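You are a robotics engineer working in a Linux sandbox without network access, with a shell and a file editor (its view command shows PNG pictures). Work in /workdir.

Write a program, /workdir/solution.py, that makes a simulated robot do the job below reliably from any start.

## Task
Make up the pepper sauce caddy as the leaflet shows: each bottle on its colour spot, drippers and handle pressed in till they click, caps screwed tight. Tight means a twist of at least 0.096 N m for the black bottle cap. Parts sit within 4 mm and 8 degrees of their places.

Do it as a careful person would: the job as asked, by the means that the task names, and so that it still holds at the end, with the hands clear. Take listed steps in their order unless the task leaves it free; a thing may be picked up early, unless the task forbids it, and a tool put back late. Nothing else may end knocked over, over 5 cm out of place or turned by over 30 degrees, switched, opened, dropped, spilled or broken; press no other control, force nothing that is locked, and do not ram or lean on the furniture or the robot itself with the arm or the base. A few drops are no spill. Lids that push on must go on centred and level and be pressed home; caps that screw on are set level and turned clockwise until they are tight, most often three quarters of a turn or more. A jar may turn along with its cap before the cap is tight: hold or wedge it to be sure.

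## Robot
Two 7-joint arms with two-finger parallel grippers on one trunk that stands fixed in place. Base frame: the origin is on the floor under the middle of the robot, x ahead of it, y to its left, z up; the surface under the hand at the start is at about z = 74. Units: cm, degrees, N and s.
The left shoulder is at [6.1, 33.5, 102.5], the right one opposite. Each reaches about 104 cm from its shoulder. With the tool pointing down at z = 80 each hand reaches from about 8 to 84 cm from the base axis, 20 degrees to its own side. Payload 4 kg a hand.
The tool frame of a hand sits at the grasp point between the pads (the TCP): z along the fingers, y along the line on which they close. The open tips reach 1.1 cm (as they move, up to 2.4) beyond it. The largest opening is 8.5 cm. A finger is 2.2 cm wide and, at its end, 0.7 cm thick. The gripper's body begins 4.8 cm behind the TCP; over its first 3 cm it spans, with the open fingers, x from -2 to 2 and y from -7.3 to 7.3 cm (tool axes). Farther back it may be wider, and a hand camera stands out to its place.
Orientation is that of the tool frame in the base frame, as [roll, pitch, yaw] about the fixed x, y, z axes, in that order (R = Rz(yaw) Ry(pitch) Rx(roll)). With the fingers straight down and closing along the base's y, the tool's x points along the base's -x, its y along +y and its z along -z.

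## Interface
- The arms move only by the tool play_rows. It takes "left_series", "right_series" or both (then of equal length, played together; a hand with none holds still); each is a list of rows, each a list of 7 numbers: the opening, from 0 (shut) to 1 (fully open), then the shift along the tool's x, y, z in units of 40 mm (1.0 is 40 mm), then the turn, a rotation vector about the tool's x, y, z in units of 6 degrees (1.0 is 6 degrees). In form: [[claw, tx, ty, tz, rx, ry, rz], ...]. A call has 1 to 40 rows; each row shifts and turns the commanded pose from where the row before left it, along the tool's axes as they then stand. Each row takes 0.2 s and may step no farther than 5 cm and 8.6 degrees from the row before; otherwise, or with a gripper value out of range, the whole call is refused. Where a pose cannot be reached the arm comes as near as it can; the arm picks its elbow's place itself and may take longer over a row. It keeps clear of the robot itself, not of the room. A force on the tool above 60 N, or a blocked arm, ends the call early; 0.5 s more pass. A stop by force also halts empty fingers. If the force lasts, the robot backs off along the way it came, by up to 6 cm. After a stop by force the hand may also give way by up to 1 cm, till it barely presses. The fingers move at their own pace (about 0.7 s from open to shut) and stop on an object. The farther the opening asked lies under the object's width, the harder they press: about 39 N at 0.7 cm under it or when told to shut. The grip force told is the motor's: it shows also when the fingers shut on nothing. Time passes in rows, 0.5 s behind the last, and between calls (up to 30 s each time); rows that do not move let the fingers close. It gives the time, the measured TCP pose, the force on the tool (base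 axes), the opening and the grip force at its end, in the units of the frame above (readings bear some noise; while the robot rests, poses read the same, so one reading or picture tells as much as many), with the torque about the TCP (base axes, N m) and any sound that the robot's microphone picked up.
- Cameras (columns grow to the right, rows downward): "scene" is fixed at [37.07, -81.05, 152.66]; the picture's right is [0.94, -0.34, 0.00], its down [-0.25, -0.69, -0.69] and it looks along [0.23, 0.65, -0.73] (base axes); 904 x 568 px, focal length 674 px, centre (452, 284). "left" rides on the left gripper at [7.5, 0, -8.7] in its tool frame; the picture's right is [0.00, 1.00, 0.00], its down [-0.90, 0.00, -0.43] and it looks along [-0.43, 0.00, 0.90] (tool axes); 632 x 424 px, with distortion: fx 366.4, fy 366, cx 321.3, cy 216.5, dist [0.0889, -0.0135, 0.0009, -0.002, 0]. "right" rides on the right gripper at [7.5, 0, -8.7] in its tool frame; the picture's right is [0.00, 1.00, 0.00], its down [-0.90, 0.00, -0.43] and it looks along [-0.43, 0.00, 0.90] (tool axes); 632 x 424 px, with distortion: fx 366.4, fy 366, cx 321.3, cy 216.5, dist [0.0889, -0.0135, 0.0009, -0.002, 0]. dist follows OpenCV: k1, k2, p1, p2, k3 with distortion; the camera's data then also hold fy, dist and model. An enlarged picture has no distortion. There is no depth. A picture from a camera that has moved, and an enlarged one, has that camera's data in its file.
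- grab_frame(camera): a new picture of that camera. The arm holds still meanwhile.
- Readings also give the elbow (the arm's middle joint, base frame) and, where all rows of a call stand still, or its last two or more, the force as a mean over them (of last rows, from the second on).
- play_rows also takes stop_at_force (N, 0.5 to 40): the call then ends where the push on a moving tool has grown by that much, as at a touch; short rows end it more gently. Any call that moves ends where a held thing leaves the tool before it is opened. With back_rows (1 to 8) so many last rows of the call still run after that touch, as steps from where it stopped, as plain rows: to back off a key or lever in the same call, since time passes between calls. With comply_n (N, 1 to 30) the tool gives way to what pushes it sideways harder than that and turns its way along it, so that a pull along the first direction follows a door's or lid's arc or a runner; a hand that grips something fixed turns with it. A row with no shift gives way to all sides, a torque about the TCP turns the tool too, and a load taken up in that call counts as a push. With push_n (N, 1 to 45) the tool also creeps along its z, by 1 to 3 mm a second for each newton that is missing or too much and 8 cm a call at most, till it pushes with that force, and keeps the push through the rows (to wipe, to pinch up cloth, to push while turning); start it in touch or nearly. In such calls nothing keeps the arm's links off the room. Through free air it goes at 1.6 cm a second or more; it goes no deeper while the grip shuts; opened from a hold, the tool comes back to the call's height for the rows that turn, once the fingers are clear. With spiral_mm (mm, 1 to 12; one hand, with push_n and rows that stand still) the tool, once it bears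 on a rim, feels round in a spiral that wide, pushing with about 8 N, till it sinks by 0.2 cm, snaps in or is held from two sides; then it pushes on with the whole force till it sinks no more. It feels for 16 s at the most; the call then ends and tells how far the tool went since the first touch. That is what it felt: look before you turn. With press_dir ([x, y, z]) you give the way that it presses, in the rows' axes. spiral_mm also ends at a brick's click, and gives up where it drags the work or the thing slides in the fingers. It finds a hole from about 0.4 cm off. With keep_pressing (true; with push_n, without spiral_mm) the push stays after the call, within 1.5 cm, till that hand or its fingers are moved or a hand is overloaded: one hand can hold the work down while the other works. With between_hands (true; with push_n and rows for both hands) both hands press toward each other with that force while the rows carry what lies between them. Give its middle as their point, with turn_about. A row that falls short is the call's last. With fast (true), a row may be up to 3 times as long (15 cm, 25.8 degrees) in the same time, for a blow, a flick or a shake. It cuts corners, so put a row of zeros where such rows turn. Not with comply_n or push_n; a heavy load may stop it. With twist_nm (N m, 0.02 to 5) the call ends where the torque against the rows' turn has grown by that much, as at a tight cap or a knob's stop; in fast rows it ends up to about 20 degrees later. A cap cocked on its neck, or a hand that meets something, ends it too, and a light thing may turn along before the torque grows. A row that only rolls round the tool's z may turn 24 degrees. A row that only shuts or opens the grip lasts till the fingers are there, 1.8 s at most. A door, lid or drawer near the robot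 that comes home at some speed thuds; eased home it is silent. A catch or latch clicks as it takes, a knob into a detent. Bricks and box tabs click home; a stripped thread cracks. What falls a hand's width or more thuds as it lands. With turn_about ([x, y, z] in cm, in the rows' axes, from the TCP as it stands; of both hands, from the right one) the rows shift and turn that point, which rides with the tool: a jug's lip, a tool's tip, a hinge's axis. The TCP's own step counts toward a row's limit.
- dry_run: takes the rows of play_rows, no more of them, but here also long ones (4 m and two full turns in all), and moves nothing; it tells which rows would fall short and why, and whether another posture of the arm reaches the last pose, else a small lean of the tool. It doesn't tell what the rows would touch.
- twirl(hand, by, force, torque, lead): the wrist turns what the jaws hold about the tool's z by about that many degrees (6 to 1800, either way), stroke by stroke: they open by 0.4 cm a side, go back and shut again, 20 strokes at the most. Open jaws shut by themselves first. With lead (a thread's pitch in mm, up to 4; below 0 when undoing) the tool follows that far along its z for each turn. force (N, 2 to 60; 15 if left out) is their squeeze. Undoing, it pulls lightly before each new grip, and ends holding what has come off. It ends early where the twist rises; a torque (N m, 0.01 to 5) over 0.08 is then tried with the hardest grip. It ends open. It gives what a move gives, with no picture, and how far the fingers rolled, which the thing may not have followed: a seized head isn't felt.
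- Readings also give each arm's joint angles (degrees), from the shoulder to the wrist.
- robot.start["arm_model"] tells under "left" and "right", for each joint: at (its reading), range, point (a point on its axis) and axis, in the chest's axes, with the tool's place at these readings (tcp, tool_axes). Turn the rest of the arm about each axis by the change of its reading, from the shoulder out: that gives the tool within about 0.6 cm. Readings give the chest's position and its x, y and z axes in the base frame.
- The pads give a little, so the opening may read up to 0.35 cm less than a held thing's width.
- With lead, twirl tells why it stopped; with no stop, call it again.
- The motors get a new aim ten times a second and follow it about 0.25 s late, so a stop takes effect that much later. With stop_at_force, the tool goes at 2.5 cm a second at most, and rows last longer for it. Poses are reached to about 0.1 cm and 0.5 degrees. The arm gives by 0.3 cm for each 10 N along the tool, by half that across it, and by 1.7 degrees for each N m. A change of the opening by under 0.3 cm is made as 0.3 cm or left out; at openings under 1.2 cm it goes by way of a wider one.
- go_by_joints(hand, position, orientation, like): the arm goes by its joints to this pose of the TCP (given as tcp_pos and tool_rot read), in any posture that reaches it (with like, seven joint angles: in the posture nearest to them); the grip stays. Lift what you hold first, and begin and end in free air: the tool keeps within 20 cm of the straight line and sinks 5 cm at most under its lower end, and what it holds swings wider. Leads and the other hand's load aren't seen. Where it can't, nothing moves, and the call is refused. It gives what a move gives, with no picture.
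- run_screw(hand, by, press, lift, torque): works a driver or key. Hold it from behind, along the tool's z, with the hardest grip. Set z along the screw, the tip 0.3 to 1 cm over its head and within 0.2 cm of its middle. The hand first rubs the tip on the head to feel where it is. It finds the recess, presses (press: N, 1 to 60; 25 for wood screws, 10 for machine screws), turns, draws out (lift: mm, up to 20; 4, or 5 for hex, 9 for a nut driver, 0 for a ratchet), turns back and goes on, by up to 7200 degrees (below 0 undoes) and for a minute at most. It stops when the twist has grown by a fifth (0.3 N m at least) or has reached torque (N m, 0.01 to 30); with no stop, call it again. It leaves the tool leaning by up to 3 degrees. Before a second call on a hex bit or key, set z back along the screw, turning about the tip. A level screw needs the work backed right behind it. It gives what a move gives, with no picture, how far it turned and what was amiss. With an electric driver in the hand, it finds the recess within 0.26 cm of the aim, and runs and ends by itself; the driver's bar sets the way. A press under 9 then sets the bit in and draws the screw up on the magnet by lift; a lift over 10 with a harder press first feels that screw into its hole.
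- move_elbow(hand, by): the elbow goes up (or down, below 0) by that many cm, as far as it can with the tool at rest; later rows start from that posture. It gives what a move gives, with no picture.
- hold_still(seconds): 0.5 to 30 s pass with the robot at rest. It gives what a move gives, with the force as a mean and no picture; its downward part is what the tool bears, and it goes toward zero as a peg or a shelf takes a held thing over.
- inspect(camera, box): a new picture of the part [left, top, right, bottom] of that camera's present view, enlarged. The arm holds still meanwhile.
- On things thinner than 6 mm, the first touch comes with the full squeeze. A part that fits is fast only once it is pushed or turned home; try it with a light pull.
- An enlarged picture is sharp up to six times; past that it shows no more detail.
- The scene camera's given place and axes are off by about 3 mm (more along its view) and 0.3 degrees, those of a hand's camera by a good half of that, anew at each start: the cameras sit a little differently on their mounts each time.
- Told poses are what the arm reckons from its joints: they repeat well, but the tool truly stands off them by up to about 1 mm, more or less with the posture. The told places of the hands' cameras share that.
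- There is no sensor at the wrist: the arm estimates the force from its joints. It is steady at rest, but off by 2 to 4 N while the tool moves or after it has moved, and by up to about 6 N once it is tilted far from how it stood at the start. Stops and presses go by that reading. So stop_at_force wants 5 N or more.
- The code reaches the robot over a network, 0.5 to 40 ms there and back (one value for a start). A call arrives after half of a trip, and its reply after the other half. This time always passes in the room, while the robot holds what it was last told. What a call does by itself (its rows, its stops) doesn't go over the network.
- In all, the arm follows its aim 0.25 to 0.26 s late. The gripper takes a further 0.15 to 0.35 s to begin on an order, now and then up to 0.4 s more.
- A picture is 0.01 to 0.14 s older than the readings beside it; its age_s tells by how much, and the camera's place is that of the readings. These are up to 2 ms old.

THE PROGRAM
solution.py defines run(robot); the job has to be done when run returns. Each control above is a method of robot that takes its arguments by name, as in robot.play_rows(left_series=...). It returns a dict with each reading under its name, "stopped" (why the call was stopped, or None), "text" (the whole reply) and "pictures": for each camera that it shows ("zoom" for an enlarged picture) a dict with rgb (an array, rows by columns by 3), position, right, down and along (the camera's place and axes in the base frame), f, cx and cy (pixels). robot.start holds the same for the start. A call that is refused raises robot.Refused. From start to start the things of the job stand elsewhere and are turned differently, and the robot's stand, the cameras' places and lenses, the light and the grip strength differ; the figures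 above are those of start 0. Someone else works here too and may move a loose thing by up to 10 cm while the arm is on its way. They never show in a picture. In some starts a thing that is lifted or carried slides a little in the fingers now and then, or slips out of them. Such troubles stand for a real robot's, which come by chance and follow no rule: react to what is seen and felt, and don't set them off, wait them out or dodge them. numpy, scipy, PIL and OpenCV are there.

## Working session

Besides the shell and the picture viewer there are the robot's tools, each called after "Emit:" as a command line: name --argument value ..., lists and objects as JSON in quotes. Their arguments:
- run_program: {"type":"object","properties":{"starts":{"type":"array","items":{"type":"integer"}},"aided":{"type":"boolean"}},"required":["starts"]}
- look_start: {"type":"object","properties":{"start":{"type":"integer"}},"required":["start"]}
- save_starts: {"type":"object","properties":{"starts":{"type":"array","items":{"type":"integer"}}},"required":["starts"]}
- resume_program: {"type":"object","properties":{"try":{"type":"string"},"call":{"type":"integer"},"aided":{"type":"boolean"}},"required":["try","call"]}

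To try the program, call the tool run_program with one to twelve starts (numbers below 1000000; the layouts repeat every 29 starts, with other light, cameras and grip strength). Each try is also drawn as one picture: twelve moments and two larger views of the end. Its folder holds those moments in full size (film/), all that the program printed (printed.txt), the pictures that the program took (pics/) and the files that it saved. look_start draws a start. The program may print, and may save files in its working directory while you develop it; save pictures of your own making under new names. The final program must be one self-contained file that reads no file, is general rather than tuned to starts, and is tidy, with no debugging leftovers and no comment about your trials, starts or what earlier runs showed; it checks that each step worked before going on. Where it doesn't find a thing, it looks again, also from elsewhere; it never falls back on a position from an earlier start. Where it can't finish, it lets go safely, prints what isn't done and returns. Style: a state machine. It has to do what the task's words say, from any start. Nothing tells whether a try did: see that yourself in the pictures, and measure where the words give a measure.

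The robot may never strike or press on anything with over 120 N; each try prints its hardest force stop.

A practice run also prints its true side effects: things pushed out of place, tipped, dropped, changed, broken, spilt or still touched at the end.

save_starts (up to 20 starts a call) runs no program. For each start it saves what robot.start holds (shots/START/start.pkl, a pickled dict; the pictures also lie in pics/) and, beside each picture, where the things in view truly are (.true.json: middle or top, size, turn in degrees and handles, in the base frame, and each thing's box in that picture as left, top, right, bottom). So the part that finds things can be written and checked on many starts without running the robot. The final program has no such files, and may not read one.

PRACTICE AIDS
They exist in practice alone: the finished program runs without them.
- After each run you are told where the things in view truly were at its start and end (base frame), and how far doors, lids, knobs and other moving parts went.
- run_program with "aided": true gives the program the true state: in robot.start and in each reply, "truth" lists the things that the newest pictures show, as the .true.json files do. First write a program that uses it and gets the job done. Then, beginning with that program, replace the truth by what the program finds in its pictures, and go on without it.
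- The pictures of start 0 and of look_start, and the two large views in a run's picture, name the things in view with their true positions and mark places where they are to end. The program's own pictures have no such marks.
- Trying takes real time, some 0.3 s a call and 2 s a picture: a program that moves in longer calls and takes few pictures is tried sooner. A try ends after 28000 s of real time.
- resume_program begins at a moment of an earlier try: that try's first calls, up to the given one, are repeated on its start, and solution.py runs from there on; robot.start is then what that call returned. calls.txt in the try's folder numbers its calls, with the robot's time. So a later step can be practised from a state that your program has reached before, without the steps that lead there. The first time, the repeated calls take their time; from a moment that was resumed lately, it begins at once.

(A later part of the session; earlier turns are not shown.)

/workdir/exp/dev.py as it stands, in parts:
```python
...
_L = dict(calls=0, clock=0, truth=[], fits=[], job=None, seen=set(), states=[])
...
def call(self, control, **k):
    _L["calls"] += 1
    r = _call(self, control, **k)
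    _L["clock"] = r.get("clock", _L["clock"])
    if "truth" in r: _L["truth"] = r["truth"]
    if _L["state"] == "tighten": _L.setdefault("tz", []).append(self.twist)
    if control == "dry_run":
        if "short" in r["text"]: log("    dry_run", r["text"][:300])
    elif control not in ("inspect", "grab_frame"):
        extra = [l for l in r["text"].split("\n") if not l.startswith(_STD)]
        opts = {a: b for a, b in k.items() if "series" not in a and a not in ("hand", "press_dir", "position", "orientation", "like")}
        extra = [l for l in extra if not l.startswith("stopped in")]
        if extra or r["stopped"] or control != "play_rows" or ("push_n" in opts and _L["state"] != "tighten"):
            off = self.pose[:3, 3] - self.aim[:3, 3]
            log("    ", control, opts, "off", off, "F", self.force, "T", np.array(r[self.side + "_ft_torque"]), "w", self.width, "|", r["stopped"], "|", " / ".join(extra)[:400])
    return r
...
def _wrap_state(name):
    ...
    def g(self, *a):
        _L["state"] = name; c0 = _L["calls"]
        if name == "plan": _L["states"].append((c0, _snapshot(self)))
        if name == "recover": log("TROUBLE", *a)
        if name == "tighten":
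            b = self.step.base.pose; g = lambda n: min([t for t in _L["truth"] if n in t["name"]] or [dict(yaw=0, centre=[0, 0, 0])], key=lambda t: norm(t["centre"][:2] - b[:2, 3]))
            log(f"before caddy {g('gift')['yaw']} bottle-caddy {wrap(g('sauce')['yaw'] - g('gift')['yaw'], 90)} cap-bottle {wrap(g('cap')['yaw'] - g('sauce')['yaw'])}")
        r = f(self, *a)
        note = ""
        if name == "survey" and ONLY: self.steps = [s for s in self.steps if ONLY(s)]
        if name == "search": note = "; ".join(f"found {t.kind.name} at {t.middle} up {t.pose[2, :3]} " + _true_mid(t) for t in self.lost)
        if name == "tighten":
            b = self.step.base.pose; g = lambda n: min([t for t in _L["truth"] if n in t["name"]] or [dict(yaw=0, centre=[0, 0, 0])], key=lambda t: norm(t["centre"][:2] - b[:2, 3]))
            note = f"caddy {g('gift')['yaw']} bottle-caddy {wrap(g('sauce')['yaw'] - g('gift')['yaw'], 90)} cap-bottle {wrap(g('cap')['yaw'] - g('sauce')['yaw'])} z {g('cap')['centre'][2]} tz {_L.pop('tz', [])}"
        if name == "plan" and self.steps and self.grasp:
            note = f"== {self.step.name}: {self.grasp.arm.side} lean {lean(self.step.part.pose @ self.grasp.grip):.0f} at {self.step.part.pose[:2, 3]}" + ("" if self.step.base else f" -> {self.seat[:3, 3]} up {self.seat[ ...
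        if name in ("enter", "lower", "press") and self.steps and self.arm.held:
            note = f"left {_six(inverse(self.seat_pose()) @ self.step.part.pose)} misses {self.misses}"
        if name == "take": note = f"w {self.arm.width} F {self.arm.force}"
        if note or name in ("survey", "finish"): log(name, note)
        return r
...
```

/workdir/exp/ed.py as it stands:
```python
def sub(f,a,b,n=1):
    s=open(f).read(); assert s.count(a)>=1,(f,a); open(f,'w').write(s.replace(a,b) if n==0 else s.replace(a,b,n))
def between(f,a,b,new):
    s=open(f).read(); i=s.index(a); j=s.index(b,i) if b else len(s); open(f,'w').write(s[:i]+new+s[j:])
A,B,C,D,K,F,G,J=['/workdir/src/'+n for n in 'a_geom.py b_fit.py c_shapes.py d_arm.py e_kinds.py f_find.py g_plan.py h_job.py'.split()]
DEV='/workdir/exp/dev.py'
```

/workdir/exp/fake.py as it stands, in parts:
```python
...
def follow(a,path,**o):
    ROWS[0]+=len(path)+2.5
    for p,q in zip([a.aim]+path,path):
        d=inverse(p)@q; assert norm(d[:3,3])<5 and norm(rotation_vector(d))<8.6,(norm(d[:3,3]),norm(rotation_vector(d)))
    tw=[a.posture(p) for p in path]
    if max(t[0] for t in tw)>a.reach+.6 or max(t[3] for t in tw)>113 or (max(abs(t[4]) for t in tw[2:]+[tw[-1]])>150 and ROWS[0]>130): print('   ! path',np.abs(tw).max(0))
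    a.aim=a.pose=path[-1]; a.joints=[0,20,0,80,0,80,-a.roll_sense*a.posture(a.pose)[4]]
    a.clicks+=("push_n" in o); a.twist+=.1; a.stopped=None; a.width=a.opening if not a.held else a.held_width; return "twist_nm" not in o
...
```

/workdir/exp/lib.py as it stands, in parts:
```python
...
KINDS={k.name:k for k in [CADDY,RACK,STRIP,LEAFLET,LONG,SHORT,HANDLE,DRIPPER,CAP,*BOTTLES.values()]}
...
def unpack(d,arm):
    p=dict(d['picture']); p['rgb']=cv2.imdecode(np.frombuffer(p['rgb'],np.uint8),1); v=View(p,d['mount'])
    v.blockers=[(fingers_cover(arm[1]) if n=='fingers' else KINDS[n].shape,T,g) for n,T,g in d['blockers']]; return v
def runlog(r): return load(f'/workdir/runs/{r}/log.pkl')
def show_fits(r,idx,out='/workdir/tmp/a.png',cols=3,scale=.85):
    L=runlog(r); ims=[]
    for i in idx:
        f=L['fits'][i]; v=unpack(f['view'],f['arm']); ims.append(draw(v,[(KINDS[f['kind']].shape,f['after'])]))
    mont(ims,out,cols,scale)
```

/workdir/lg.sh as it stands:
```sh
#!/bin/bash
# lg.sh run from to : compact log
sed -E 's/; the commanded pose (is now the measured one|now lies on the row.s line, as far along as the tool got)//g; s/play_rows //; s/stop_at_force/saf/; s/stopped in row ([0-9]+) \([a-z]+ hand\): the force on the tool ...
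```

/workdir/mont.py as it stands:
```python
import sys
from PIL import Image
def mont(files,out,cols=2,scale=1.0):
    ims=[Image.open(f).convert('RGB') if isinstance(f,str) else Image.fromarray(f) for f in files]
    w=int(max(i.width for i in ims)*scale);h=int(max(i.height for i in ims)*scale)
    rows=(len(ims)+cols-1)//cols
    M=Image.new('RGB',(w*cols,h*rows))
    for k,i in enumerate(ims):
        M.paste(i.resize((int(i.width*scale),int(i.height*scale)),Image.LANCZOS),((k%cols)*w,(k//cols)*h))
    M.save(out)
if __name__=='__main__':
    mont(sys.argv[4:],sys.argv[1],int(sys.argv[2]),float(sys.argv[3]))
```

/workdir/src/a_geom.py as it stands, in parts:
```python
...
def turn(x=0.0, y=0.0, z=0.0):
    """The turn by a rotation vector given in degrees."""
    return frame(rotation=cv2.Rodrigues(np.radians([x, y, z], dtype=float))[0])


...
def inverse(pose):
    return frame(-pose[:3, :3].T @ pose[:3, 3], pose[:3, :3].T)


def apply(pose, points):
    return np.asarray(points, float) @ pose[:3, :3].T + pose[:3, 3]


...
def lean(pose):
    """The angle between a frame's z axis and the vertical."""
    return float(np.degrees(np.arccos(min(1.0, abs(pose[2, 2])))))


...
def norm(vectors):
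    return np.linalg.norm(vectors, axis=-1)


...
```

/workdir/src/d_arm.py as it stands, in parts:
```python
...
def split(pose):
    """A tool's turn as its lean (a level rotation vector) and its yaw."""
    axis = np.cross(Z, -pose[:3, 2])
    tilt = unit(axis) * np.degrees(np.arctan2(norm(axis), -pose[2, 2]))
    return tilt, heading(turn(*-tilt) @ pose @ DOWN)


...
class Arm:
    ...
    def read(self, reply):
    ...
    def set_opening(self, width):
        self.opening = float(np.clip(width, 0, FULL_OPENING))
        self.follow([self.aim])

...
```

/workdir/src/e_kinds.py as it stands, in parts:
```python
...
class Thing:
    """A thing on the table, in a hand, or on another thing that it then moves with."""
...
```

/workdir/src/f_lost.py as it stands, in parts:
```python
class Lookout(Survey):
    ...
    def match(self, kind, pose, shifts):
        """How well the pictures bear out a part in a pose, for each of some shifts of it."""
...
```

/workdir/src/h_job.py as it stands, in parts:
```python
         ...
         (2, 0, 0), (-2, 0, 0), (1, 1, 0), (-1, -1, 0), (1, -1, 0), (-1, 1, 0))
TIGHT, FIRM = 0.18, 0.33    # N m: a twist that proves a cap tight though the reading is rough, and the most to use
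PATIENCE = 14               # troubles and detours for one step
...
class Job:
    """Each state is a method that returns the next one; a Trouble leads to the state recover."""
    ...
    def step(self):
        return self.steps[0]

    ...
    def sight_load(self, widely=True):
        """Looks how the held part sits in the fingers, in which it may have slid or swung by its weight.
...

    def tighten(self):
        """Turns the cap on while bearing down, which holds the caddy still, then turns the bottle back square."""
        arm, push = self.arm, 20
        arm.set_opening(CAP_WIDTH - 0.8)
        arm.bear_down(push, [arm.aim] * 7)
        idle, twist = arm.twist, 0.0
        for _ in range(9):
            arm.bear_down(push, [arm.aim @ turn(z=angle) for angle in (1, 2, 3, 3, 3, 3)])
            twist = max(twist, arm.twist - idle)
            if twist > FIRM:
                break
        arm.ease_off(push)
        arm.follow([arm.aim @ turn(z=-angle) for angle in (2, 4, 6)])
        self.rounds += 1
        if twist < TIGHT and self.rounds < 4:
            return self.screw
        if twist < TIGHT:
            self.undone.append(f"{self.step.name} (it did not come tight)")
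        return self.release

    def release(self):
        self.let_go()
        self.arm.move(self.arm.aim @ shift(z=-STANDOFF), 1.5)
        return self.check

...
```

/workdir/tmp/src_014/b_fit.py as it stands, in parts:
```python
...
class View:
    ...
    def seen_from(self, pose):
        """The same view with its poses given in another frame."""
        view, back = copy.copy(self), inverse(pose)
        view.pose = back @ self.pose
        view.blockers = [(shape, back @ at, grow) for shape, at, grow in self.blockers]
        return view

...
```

```bash
cd /workdir && python3 - <<'E'
exec(open('/workdir/exp/ed.py').read())
between(J,"    def tighten(self):","    def release(self):",'''    def tighten(self):
        """Turns the cap on with the hardest grip while the cell holds the bottle, then sets the bottle square."""
        arm, twists = self.arm, [0.0]
        arm.set_opening(0)
        idle = arm.twist
        while len(twists) < 10 and sorted(twists)[-2:][0] < FIRM:
            arm.follow([arm.aim @ turn(z=angle) for angle in (2, 4, 4, 4)])
            twists.append(arm.twist - idle)
        arm.follow([arm.aim @ turn(z=-angle) for angle in (2, 4, 6, 8)])
        self.rounds += 1
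        if sorted(twists)[-2] < TIGHT:
            if self.rounds < 4:
                return self.screw
            self.undone.append(f"{self.step.name} (it did not come tight)")
        return self.release

''')
sub(J,"TIGHT, FIRM = 0.18, 0.33 ","TIGHT, FIRM = 0.17, 0.27 ")
sub(DEV,'''note = f"w {self.arm.width} F {self.arm.force}"''','''note = f"w {self.arm.width} g {_L.get('g')} F {self.arm.force}"''')
sub(DEV,'''    if "truth" in r:''','''    _L["g"] = r.get(self.side + "_grasp_force", _L.get("g"))
    if "truth" in r:''')
E
./lg.sh 016_start3 1 48 190 | sed -n '18,48p'; for s in 2 14 8; do ./lg.sh 016_start$s 1 60 150 | grep -B4 -A7 "misses 0" | grep -B7 -A1 "misses 1" | head -12; echo; done
```

```text
[62 100s] #7 see long divider sup 0.86 [0.09 -0.07 0.04 0.07 -0.25 -0.02] true long pale d[-0.07 -0.15 -0.07] yaw0 tilt0
[62 100s] plan == short divider: left lean 0 at [60.54 23. ]
[65 103s] #8 see short divider sup 0.63 [0.03 0.09 0.01 -0.17 0 0.18] true short dar d[-0.13 -0.02 -0.01] yaw-0 tilt0
[69 112s] take w 0.79 F [-1.1 1.1 -1.1]
[72 116s] #9 load short divider sup 0.60 [-0.09 -0.09 0.12 -0.07 -1.42 0.23] true short dar d[-0.1 -0.15 0.12] yaw0 tilt0
[73 116s] #10 see caddy sup 0.78 [0.04 -0.14 -0.01 0 0 0.05] true gift cadd d[-0.12 0.02 -0.02] yaw0 tilt0
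[80 123s] {'saf': 7} off [0.11 0.1 0.38] F [-1. 1.2 -1.7] T [-0.12 -0.34 -0.04] w 0.79 | STOP11 | 
[81 123s] #11 load short divider sup 0.62 [0.01 -0.02 0 -0.03 0.6 0.01] true short dar d[-0.12 -0.1 -0.07] yaw0 tilt3
[81 123s] enter left [-0.01 0.1 3.95 0.11 -0.78 0.17] misses 0
[82 126s] {'saf': 9} off [0.01 0.01 2.33] F [-0.1 -1.2 -0.1] T [0.15 -0.05 0.23] w 0.79 | STOP9 | 
[82 126s] lower left [-0.02 0.1 1.9 0.01 -0.78 0.26] misses 0
[84 128s] #12 load short divider sup 0.42 [1.32 0 -1.07 -0.06 10.31 0.12] true short dar d[-0.09 1.12 -1.68] yaw0 tilt18
[85 128s] #13 see caddy sup 0.78 [0.07 -0.11 0.02 0 0 0 ] true gift cadd d[-0.09 0.02 -0.03] yaw0 tilt0
[95 137s] #14 load short divider sup 0.52 [-0.58 0.08 -0.29 -0.84 2.42 -0.6 ] true short dar d[0 0.2 -0.99] yaw-1 tilt8
[95 137s] enter left [-0.53 -0.09 4.06 -1.18 -2.82 0.83] misses 1
[98 139s] #15 load short divider sup 0.63 [0.08 -0.08 0.37 1.18 4.23 0.27] true short dar d[-0.13 0.23 -0.72] yaw-0 tilt8
[99 139s] #16 see caddy sup 0.31 [-0.06 -0.13 0.01 0 0 0.68] true gift cadd d[-0.13 1.16 -0.05] yaw-0 tilt0
[100 139s] #17 see caddy sup 0.74 [-0.07 1.03 -0.01 0 0 0.79] true gift cadd d[-0.12 -0.01 -0.02] yaw-1 tilt0
[108 148s] #18 load short divider sup 0.69 [-0.09 -0.01 -0.05 0.01 -0.71 -0.65] true short dar d[-0.07 -0.1 -0.08] yaw-0 tilt1
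[108 148s] enter left [0.01 -0.04 3.56 0.01 0.97 0.59] misses 2
[109 152s] {'saf': 9} off [-0.04 -0.05 0.39] F [-1.4 1.5 1. ] T [-0.11 -0.3 -0.1 ] w 0.79 | STOP18 | 
[109 152s] lower left [0 -0.03 0.03 0.01 1.07 0.59] misses 2
[112 155s] #19 see short divider sup 0.90 [0.08 -0.06 -0.13 0.13 -0.02 0.24] true long pale d[-0.06 -0.02 0.1 ] yaw0 tilt0
[112 155s] plan == brown bottle: left lean 12 at [31.19 26.34]
[115 158s] #20 see brown bottle sup 0.64 [0.15 -0.14 0.02 0 0 1.57] true brown sau d[-0.16 -0.04 -0.02] yaw-1 tilt0
[119 166s] take w 2.11 F [-1.6 0.7 -3.3]
[122 171s] #21 load brown bottle sup 0.60 [-0.06 -0.27 -0.02 1.14 0.26 2.05] true brown sau d[-0.01 -0.17 0.05] yaw2 tilt0
[123 171s] #22 see caddy sup 0.84 [0.01 0.06 -0.01 0 0 0.13] true gift cadd d[-0.12 -0.17 -0.01] yaw0 tilt0
[129 178s] enter left [0.02 0.05 3.6 -0.21 -0.15 0.04] misses 0
[130 182s] lower left [-0.1 0.17 -0.05 0.27 0.14 0.02] misses 0
[133 184s] #23 see brown bottle sup 0.59 [-0.15 0.15 -0.08 0.08 -0.27 1.05] true brown sau d[-0.1 -0.18 0.07] yaw0 tilt0
[76 123s] #10 see caddy sup 0.79 [-0.13 -0.01 0 0 0 -0.02] true gift cadd d[0.03 0.07 0 ] yaw0 tilt0
[83 131s] {'saf': 7} off [-0.07 -0.03 0.69] F [0.1 1.6 -1.8] T [-0.11 0.15 -0.07] w 0.81 | STOP9 | 
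[84 131s] #11 load short divider sup 0.67 [-0.05 -0.01 0.03 0.01 -0.28 0.1 ] true short dar d[0.02 0.07 0.09] yaw0 tilt0
[84 131s] enter left [-0.05 0.09 4.31 0 0.68 0.11] misses 0
[86 132s] #12 load short divider sup 0.64 [-0.04 -0.01 0.01 0.1 -0.25 -0.14] true short dar d[0.02 0.04 0.07] yaw-0 tilt0
[87 132s] #13 see caddy sup 0.81 [0.03 0.01 -0.02 0 0 -0.02] true gift cadd d[-0.01 0.07 0.02] yaw0 tilt0
[95 140s] #14 load short divider sup 0.69 [0.04 -0.01 0.01 -0.07 -0.17 0.27] true short dar d[0.05 0.04 0 ] yaw0 tilt1
[95 140s] enter left [-0.05 0.01 3.52 -0.14 0.5 -0.02] misses 1
[96 145s] lower left [0. 0.02 -0.05 -0.14 0.9 -0.02] misses 1
[99 148s] #15 see short divider sup 0.84 [0.02 -0.05 0.02 0 0.2 0.2 ] true long pale d[0.05 0.07 0 ] yaw0 tilt0

[59 102s] #7 see caddy sup 0.79 [-0.11 0.02 -0.06 0 0 0.05] true gift cadd d[0.02 0.12 0.04] yaw-0 tilt0
[66 111s] {'saf': 7} off [-0.11 0.05 0.22] F [-1. 0.9 1.1] T [0.08 -0.17 0.08] w 0.8 | STOP11 | 
[67 111s] #8 load short divider sup 0.64 [0.15 0.01 -0.22 0 1.38 0.11] true short dar d[0.06 0.15 -0.14] yaw-0 tilt2
[67 111s] enter left [0.13 0.03 4.09 0.15 -1.92 0.11] misses 0
[69 112s] #9 load short divider sup 0.63 [0 0.02 0.06 0.04 -0.29 0.09] true short dar d[0.02 0.08 -0.02] yaw-0 tilt1
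[70 112s] #10 see caddy sup 0.76 [-0.05 -0.02 0.02 0 0 0.06] true gift cadd d[0.06 0.15 0.03] yaw-0 tilt0
[74 117s] #11 load short divider sup 0.64 [0.03 -0.05 -0.11 0.33 0.66 -0.27] true short dar d[0.07 0.15 0.04] yaw-0 tilt0
[74 117s] enter left [0 -0.01 3.59 0.15 -0.18 0.13] misses 1
[75 122s] {'saf': 9} off [-0.02 -0.12 0.3 ] F [1.4 -0.6 1.4] T [0.24 0.17 0.07] w 0.8 | STOP18 | 
[75 122s] lower left [0.01 0.01 0.01 0.25 -0.18 0.12] misses 1
[78 124s] #12 see short divider sup 0.89 [0.03 -0.01 -0.03 0.22 0.13 0.12] true long pale d[-0.03 0.18 0.05] yaw-0 tilt0

[55 98s] #5 see caddy sup 0.85 [0.11 -0.2 -0.03 0 0 0.33] true gift cadd d[-0.01 0.07 0.03] yaw-0 tilt0
[62 106s] {'saf': 7} off [0.12 -0.1 0.79] F [0. 0.5 1.3] T [0.18 0.14 0.04] w 0.81 | STOP7 | 
[63 106s] #6 load long divider sup 0.79 [-0.03 0.04 0.06 -0.08 -0.21 0.07] true long pale d[0.06 0.04 0.1 ] yaw-0 tilt0
[63 106s] enter left [-0.02 -0.09 4.34 -0.08 0.32 0.07] misses 0
[65 107s] #7 load long divider sup 0.79 [0.01 0 0. -0.11 -0.13 -0.01] true long pale d[0.07 0.07 0.07] yaw-0 tilt0
[66 107s] #8 see caddy sup 0.84 [-0.01 0.04 -0.01 0 0 -0.03] true gift cadd d[0.01 0.1 0.05] yaw-0 tilt0
[74 114s] #9 load long divider sup 0.84 [0.05 -0.01 -0.1 -0.18 0.25 -0.07] true long pale d[0.04 0.1 -0.01] yaw-0 tilt0
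[74 114s] enter left [0.06 0.04 3.66 -0.16 -0.1 0.1 ] misses 1
[75 119s] {'saf': 9} off [0. 0.04 0.37] F [0.2 -0.4 1.5] T [0.39 0.29 -0.01] w 0.81 | STOP18 | 
[75 119s] lower left [0.1 0.06 0.02 -0.16 0 0.1 ] misses 1
[78 121s] #10 see long divider sup 0.92 [0.08 0 -0.03 0 0.12 0.14] true long pale d[0.04 0.04 0.08] yaw-0 tilt0
```

```bash
cd /workdir && cat > exp/t_load.py <<'E'
exec(open('/workdir/exp/lib.py').read())
import os,time,types
N=types.SimpleNamespace
def refit(f,misses=1):
    v=unpack(f['view'],f['arm']); T,w=f['arm']; k=KINDS[f['kind']]
    v.blockers=v.blockers[:1]+[b for b in v.blockers[1:] if b[0] is not k.shape]
    j=Job.__new__(Job); j.arm=N(pose=T,width=w,held=Thing(k,inverse(T)@f['before'])); j.misses=misses
    j.view_of_load=lambda:v.seen_from(T); j.steps=[N(is_detour=True)]
    s,l=j.sight_load(); return s,T@l
def err(f,p):
    k=KINDS[f['kind']]; t=min([t for t in f['truth'] if t['name'][:4]==k.name[:4]],key=lambda t:norm(np.array(t['centre'])-apply(p,k.middle)))
    return np.array(t['centre'])-apply(p,k.middle),t['tilt'],lean(p)
if __name__=='__main__':
  for d in sorted(glob.glob('/workdir/runs/016*')+glob.glob('/workdir/runs/011*')):
    r=os.path.basename(d)
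    for i,f in enumerate(runlog(r)['fits']):
        if f['tag']=='load' and 'divider' in f['kind']:
            e0=err(f,f['after'])
            if abs(e0[1]-e0[2])>1.5 or abs(e0[0][2])>.3 or e0[1]>2:
                t0=time.time(); s,p=refit(f); e=err(f,p)
                print(r[4:],i,f['kind'][:5],f['state'],f"true tilt {e0[1]} | was s{f['support']:.2f} tilt {e0[2]:.1f} {e0[0]} | now s{s:.2f} tilt {e[2]:.1f} {e[0]} {time.time()-t0:.0f}s")
E
python3 exp/t_load.py; python3 - <<'E'
exec(open('/workdir/exp/lib.py').read())
show_fits('016_start3',[9,11,12,14,15,18])
E
```

```text
start1 6 long  enter true tilt 0 | was s0.86 tilt 1.6 [0.07 0.12 0.01] | now s0.86 tilt 1.6 [0.07 0.12 0.01] 0s
start1 9 short aim true tilt 0 | was s0.64 tilt 2.3 [0.12 0.04 0.16] | now s0.63 tilt 2.1 [0.12 0.1  0.1 ] 0s
start1 11 short enter true tilt 2 | was s0.72 tilt 0.3 [0.08 0.13 0.17] | now s0.71 tilt 0.3 [0.08 0.13 0.17] 0s
start10 6 short aim true tilt 3 | was s0.55 tilt 1.6 [ 0.06  0.03 -0.08] | now s0.55 tilt 1.6 [ 0.06  0.03 -0.08] 0s
start2 4 long  aim true tilt 0 | was s0.60 tilt 6.9 [-0.32  0.24 -0.71] | now s0.70 tilt 0.2 [-0.08  0.05 -0.03] 0s
start3 11 short enter true tilt 1 | was s0.68 tilt 5.4 [-0.1   0.07  0.19] | now s0.70 tilt 4.9 [-0.09 -0.04  0.26] 0s
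start4 6 short aim true tilt 13 | was s0.55 tilt 1.3 [-0.36 -0.24 -0.82] | now s0.61 tilt 15.6 [ 0.04 -0.2   0.11] 0s
start4 8 short enter true tilt 12 | was s0.64 tilt 11.2 [ 0.   -0.13 -0.05] | now s0.65 tilt 13.8 [ 0.05 -0.12  0.06] 0s
start4 9 short aim true tilt 12 | was s0.68 tilt 11.4 [-0.01 -0.16  0.01] | now s0.68 tilt 11.4 [-0.01 -0.16  0.01] 0s
start3 9 short aim true tilt 0 | was s0.60 tilt 1.5 [-0.11 -0.09  0.12] | now s0.60 tilt 1.5 [-0.11 -0.09  0.12] 0s
start3 11 short enter true tilt 3 | was s0.62 tilt 0.8 [-0.11 -0.13  0.23] | now s0.62 tilt 0.8 [-0.11 -0.13  0.23] 0s
start3 12 short aim true tilt 18 | was s0.42 tilt 11.0 [-0.1   0.7  -0.14] | now s0.42 tilt 11.0 [-0.1   0.7  -0.14] 0s
start3 14 short enter true tilt 8 | was s0.52 tilt 3.1 [-0.05  0.09 -0.39] | now s0.52 tilt 3.1 [-0.05  0.09 -0.39] 0s
start3 15 short aim true tilt 8 | was s0.63 tilt 7.3 [-0.13 -0.05 -0.  ] | now s0.63 tilt 7.3 [-0.13 -0.05 -0.  ] 0s
```

View /workdir/tmp/a.png

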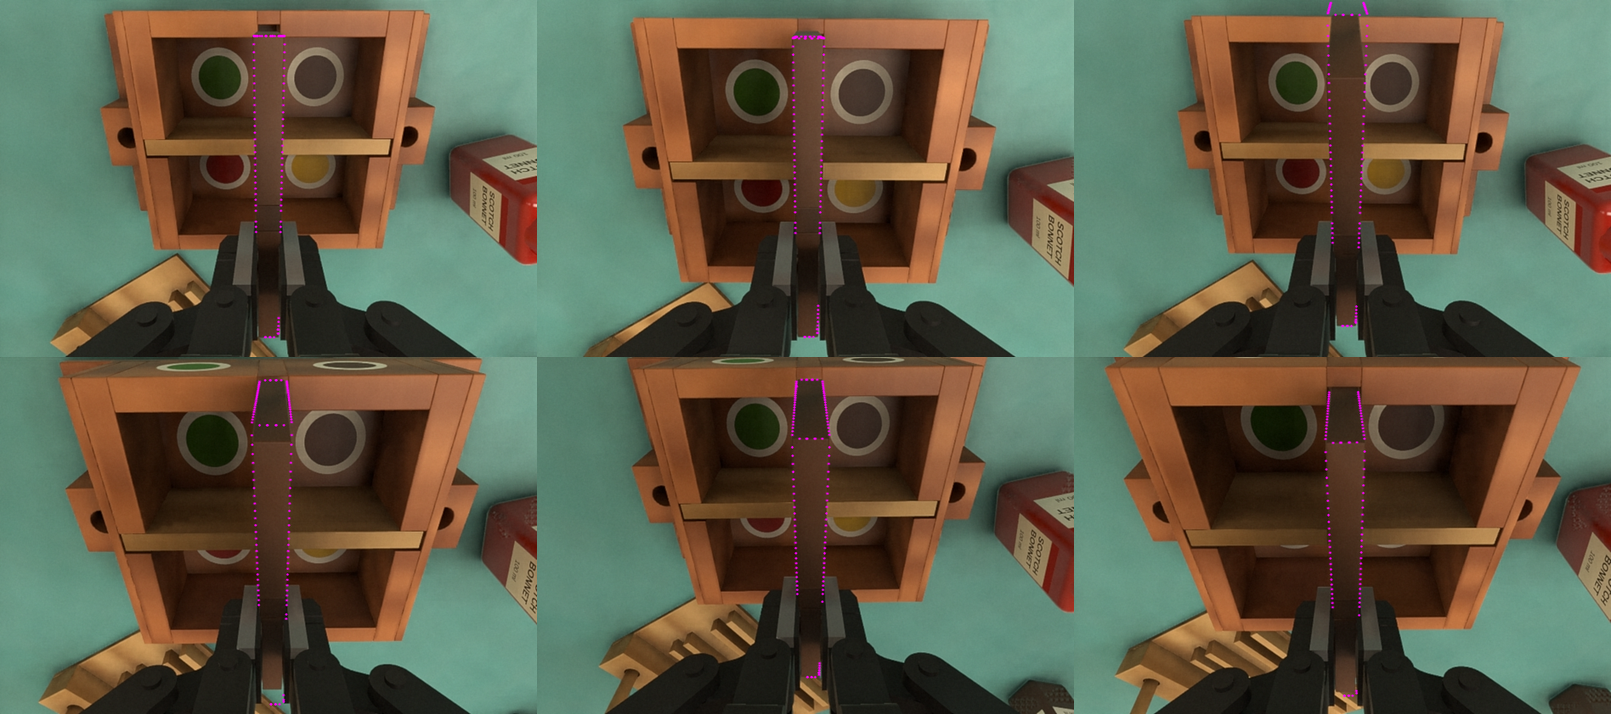

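```bash
cd /workdir && python3 - <<'E'
import re,glob,collections
C=collections.Counter()
for d in sorted(glob.glob('runs/016*')+glob.glob('runs/011*')):
    t=open(d+'/log.txt').read()
    for blk in re.split(r'\n(?=\[\d+ \d+s\] plan ==)',t)[1:]:
        k=re.match(r'.*plan == (\w+)( \w+)?',blk); k=k[1] if 'bottle' not in (k[2] or '') else 'bottle'
        L=blk.split('\n')
        for i,l in enumerate(L):
            if '] enter left' in l:
                st=any("'stop_at_force': 7" in x for x in L[max(0,i-2):i])
                nxt='lower' if any('] lower left' in x for x in L[i+1:i+3]) else 'miss'
                after=''
                if nxt=='lower': after='+miss' if any('] enter left' in x for x in L[i+1:]) and 'slipped' not in blk else ''
                C[k,'stop' if st else 'free',nxt+after]+=1
for k in sorted(C): print(k,C[k])
E
```

```text
('bottle', 'free', 'lower') 64
('bottle', 'free', 'lower+miss') 1
('cap', 'free', 'lower') 64
('cap', 'stop', 'miss') 7
('dripper', 'free', 'lower') 63
('dripper', 'stop', 'lower') 1
('handle', 'free', 'lower') 15
('long', 'free', 'lower') 17
('long', 'stop', 'miss') 4
('short', 'free', 'lower') 17
('short', 'free', 'miss') 1
('short', 'stop', 'lower+miss') 1
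('short', 'stop', 'miss') 5
```

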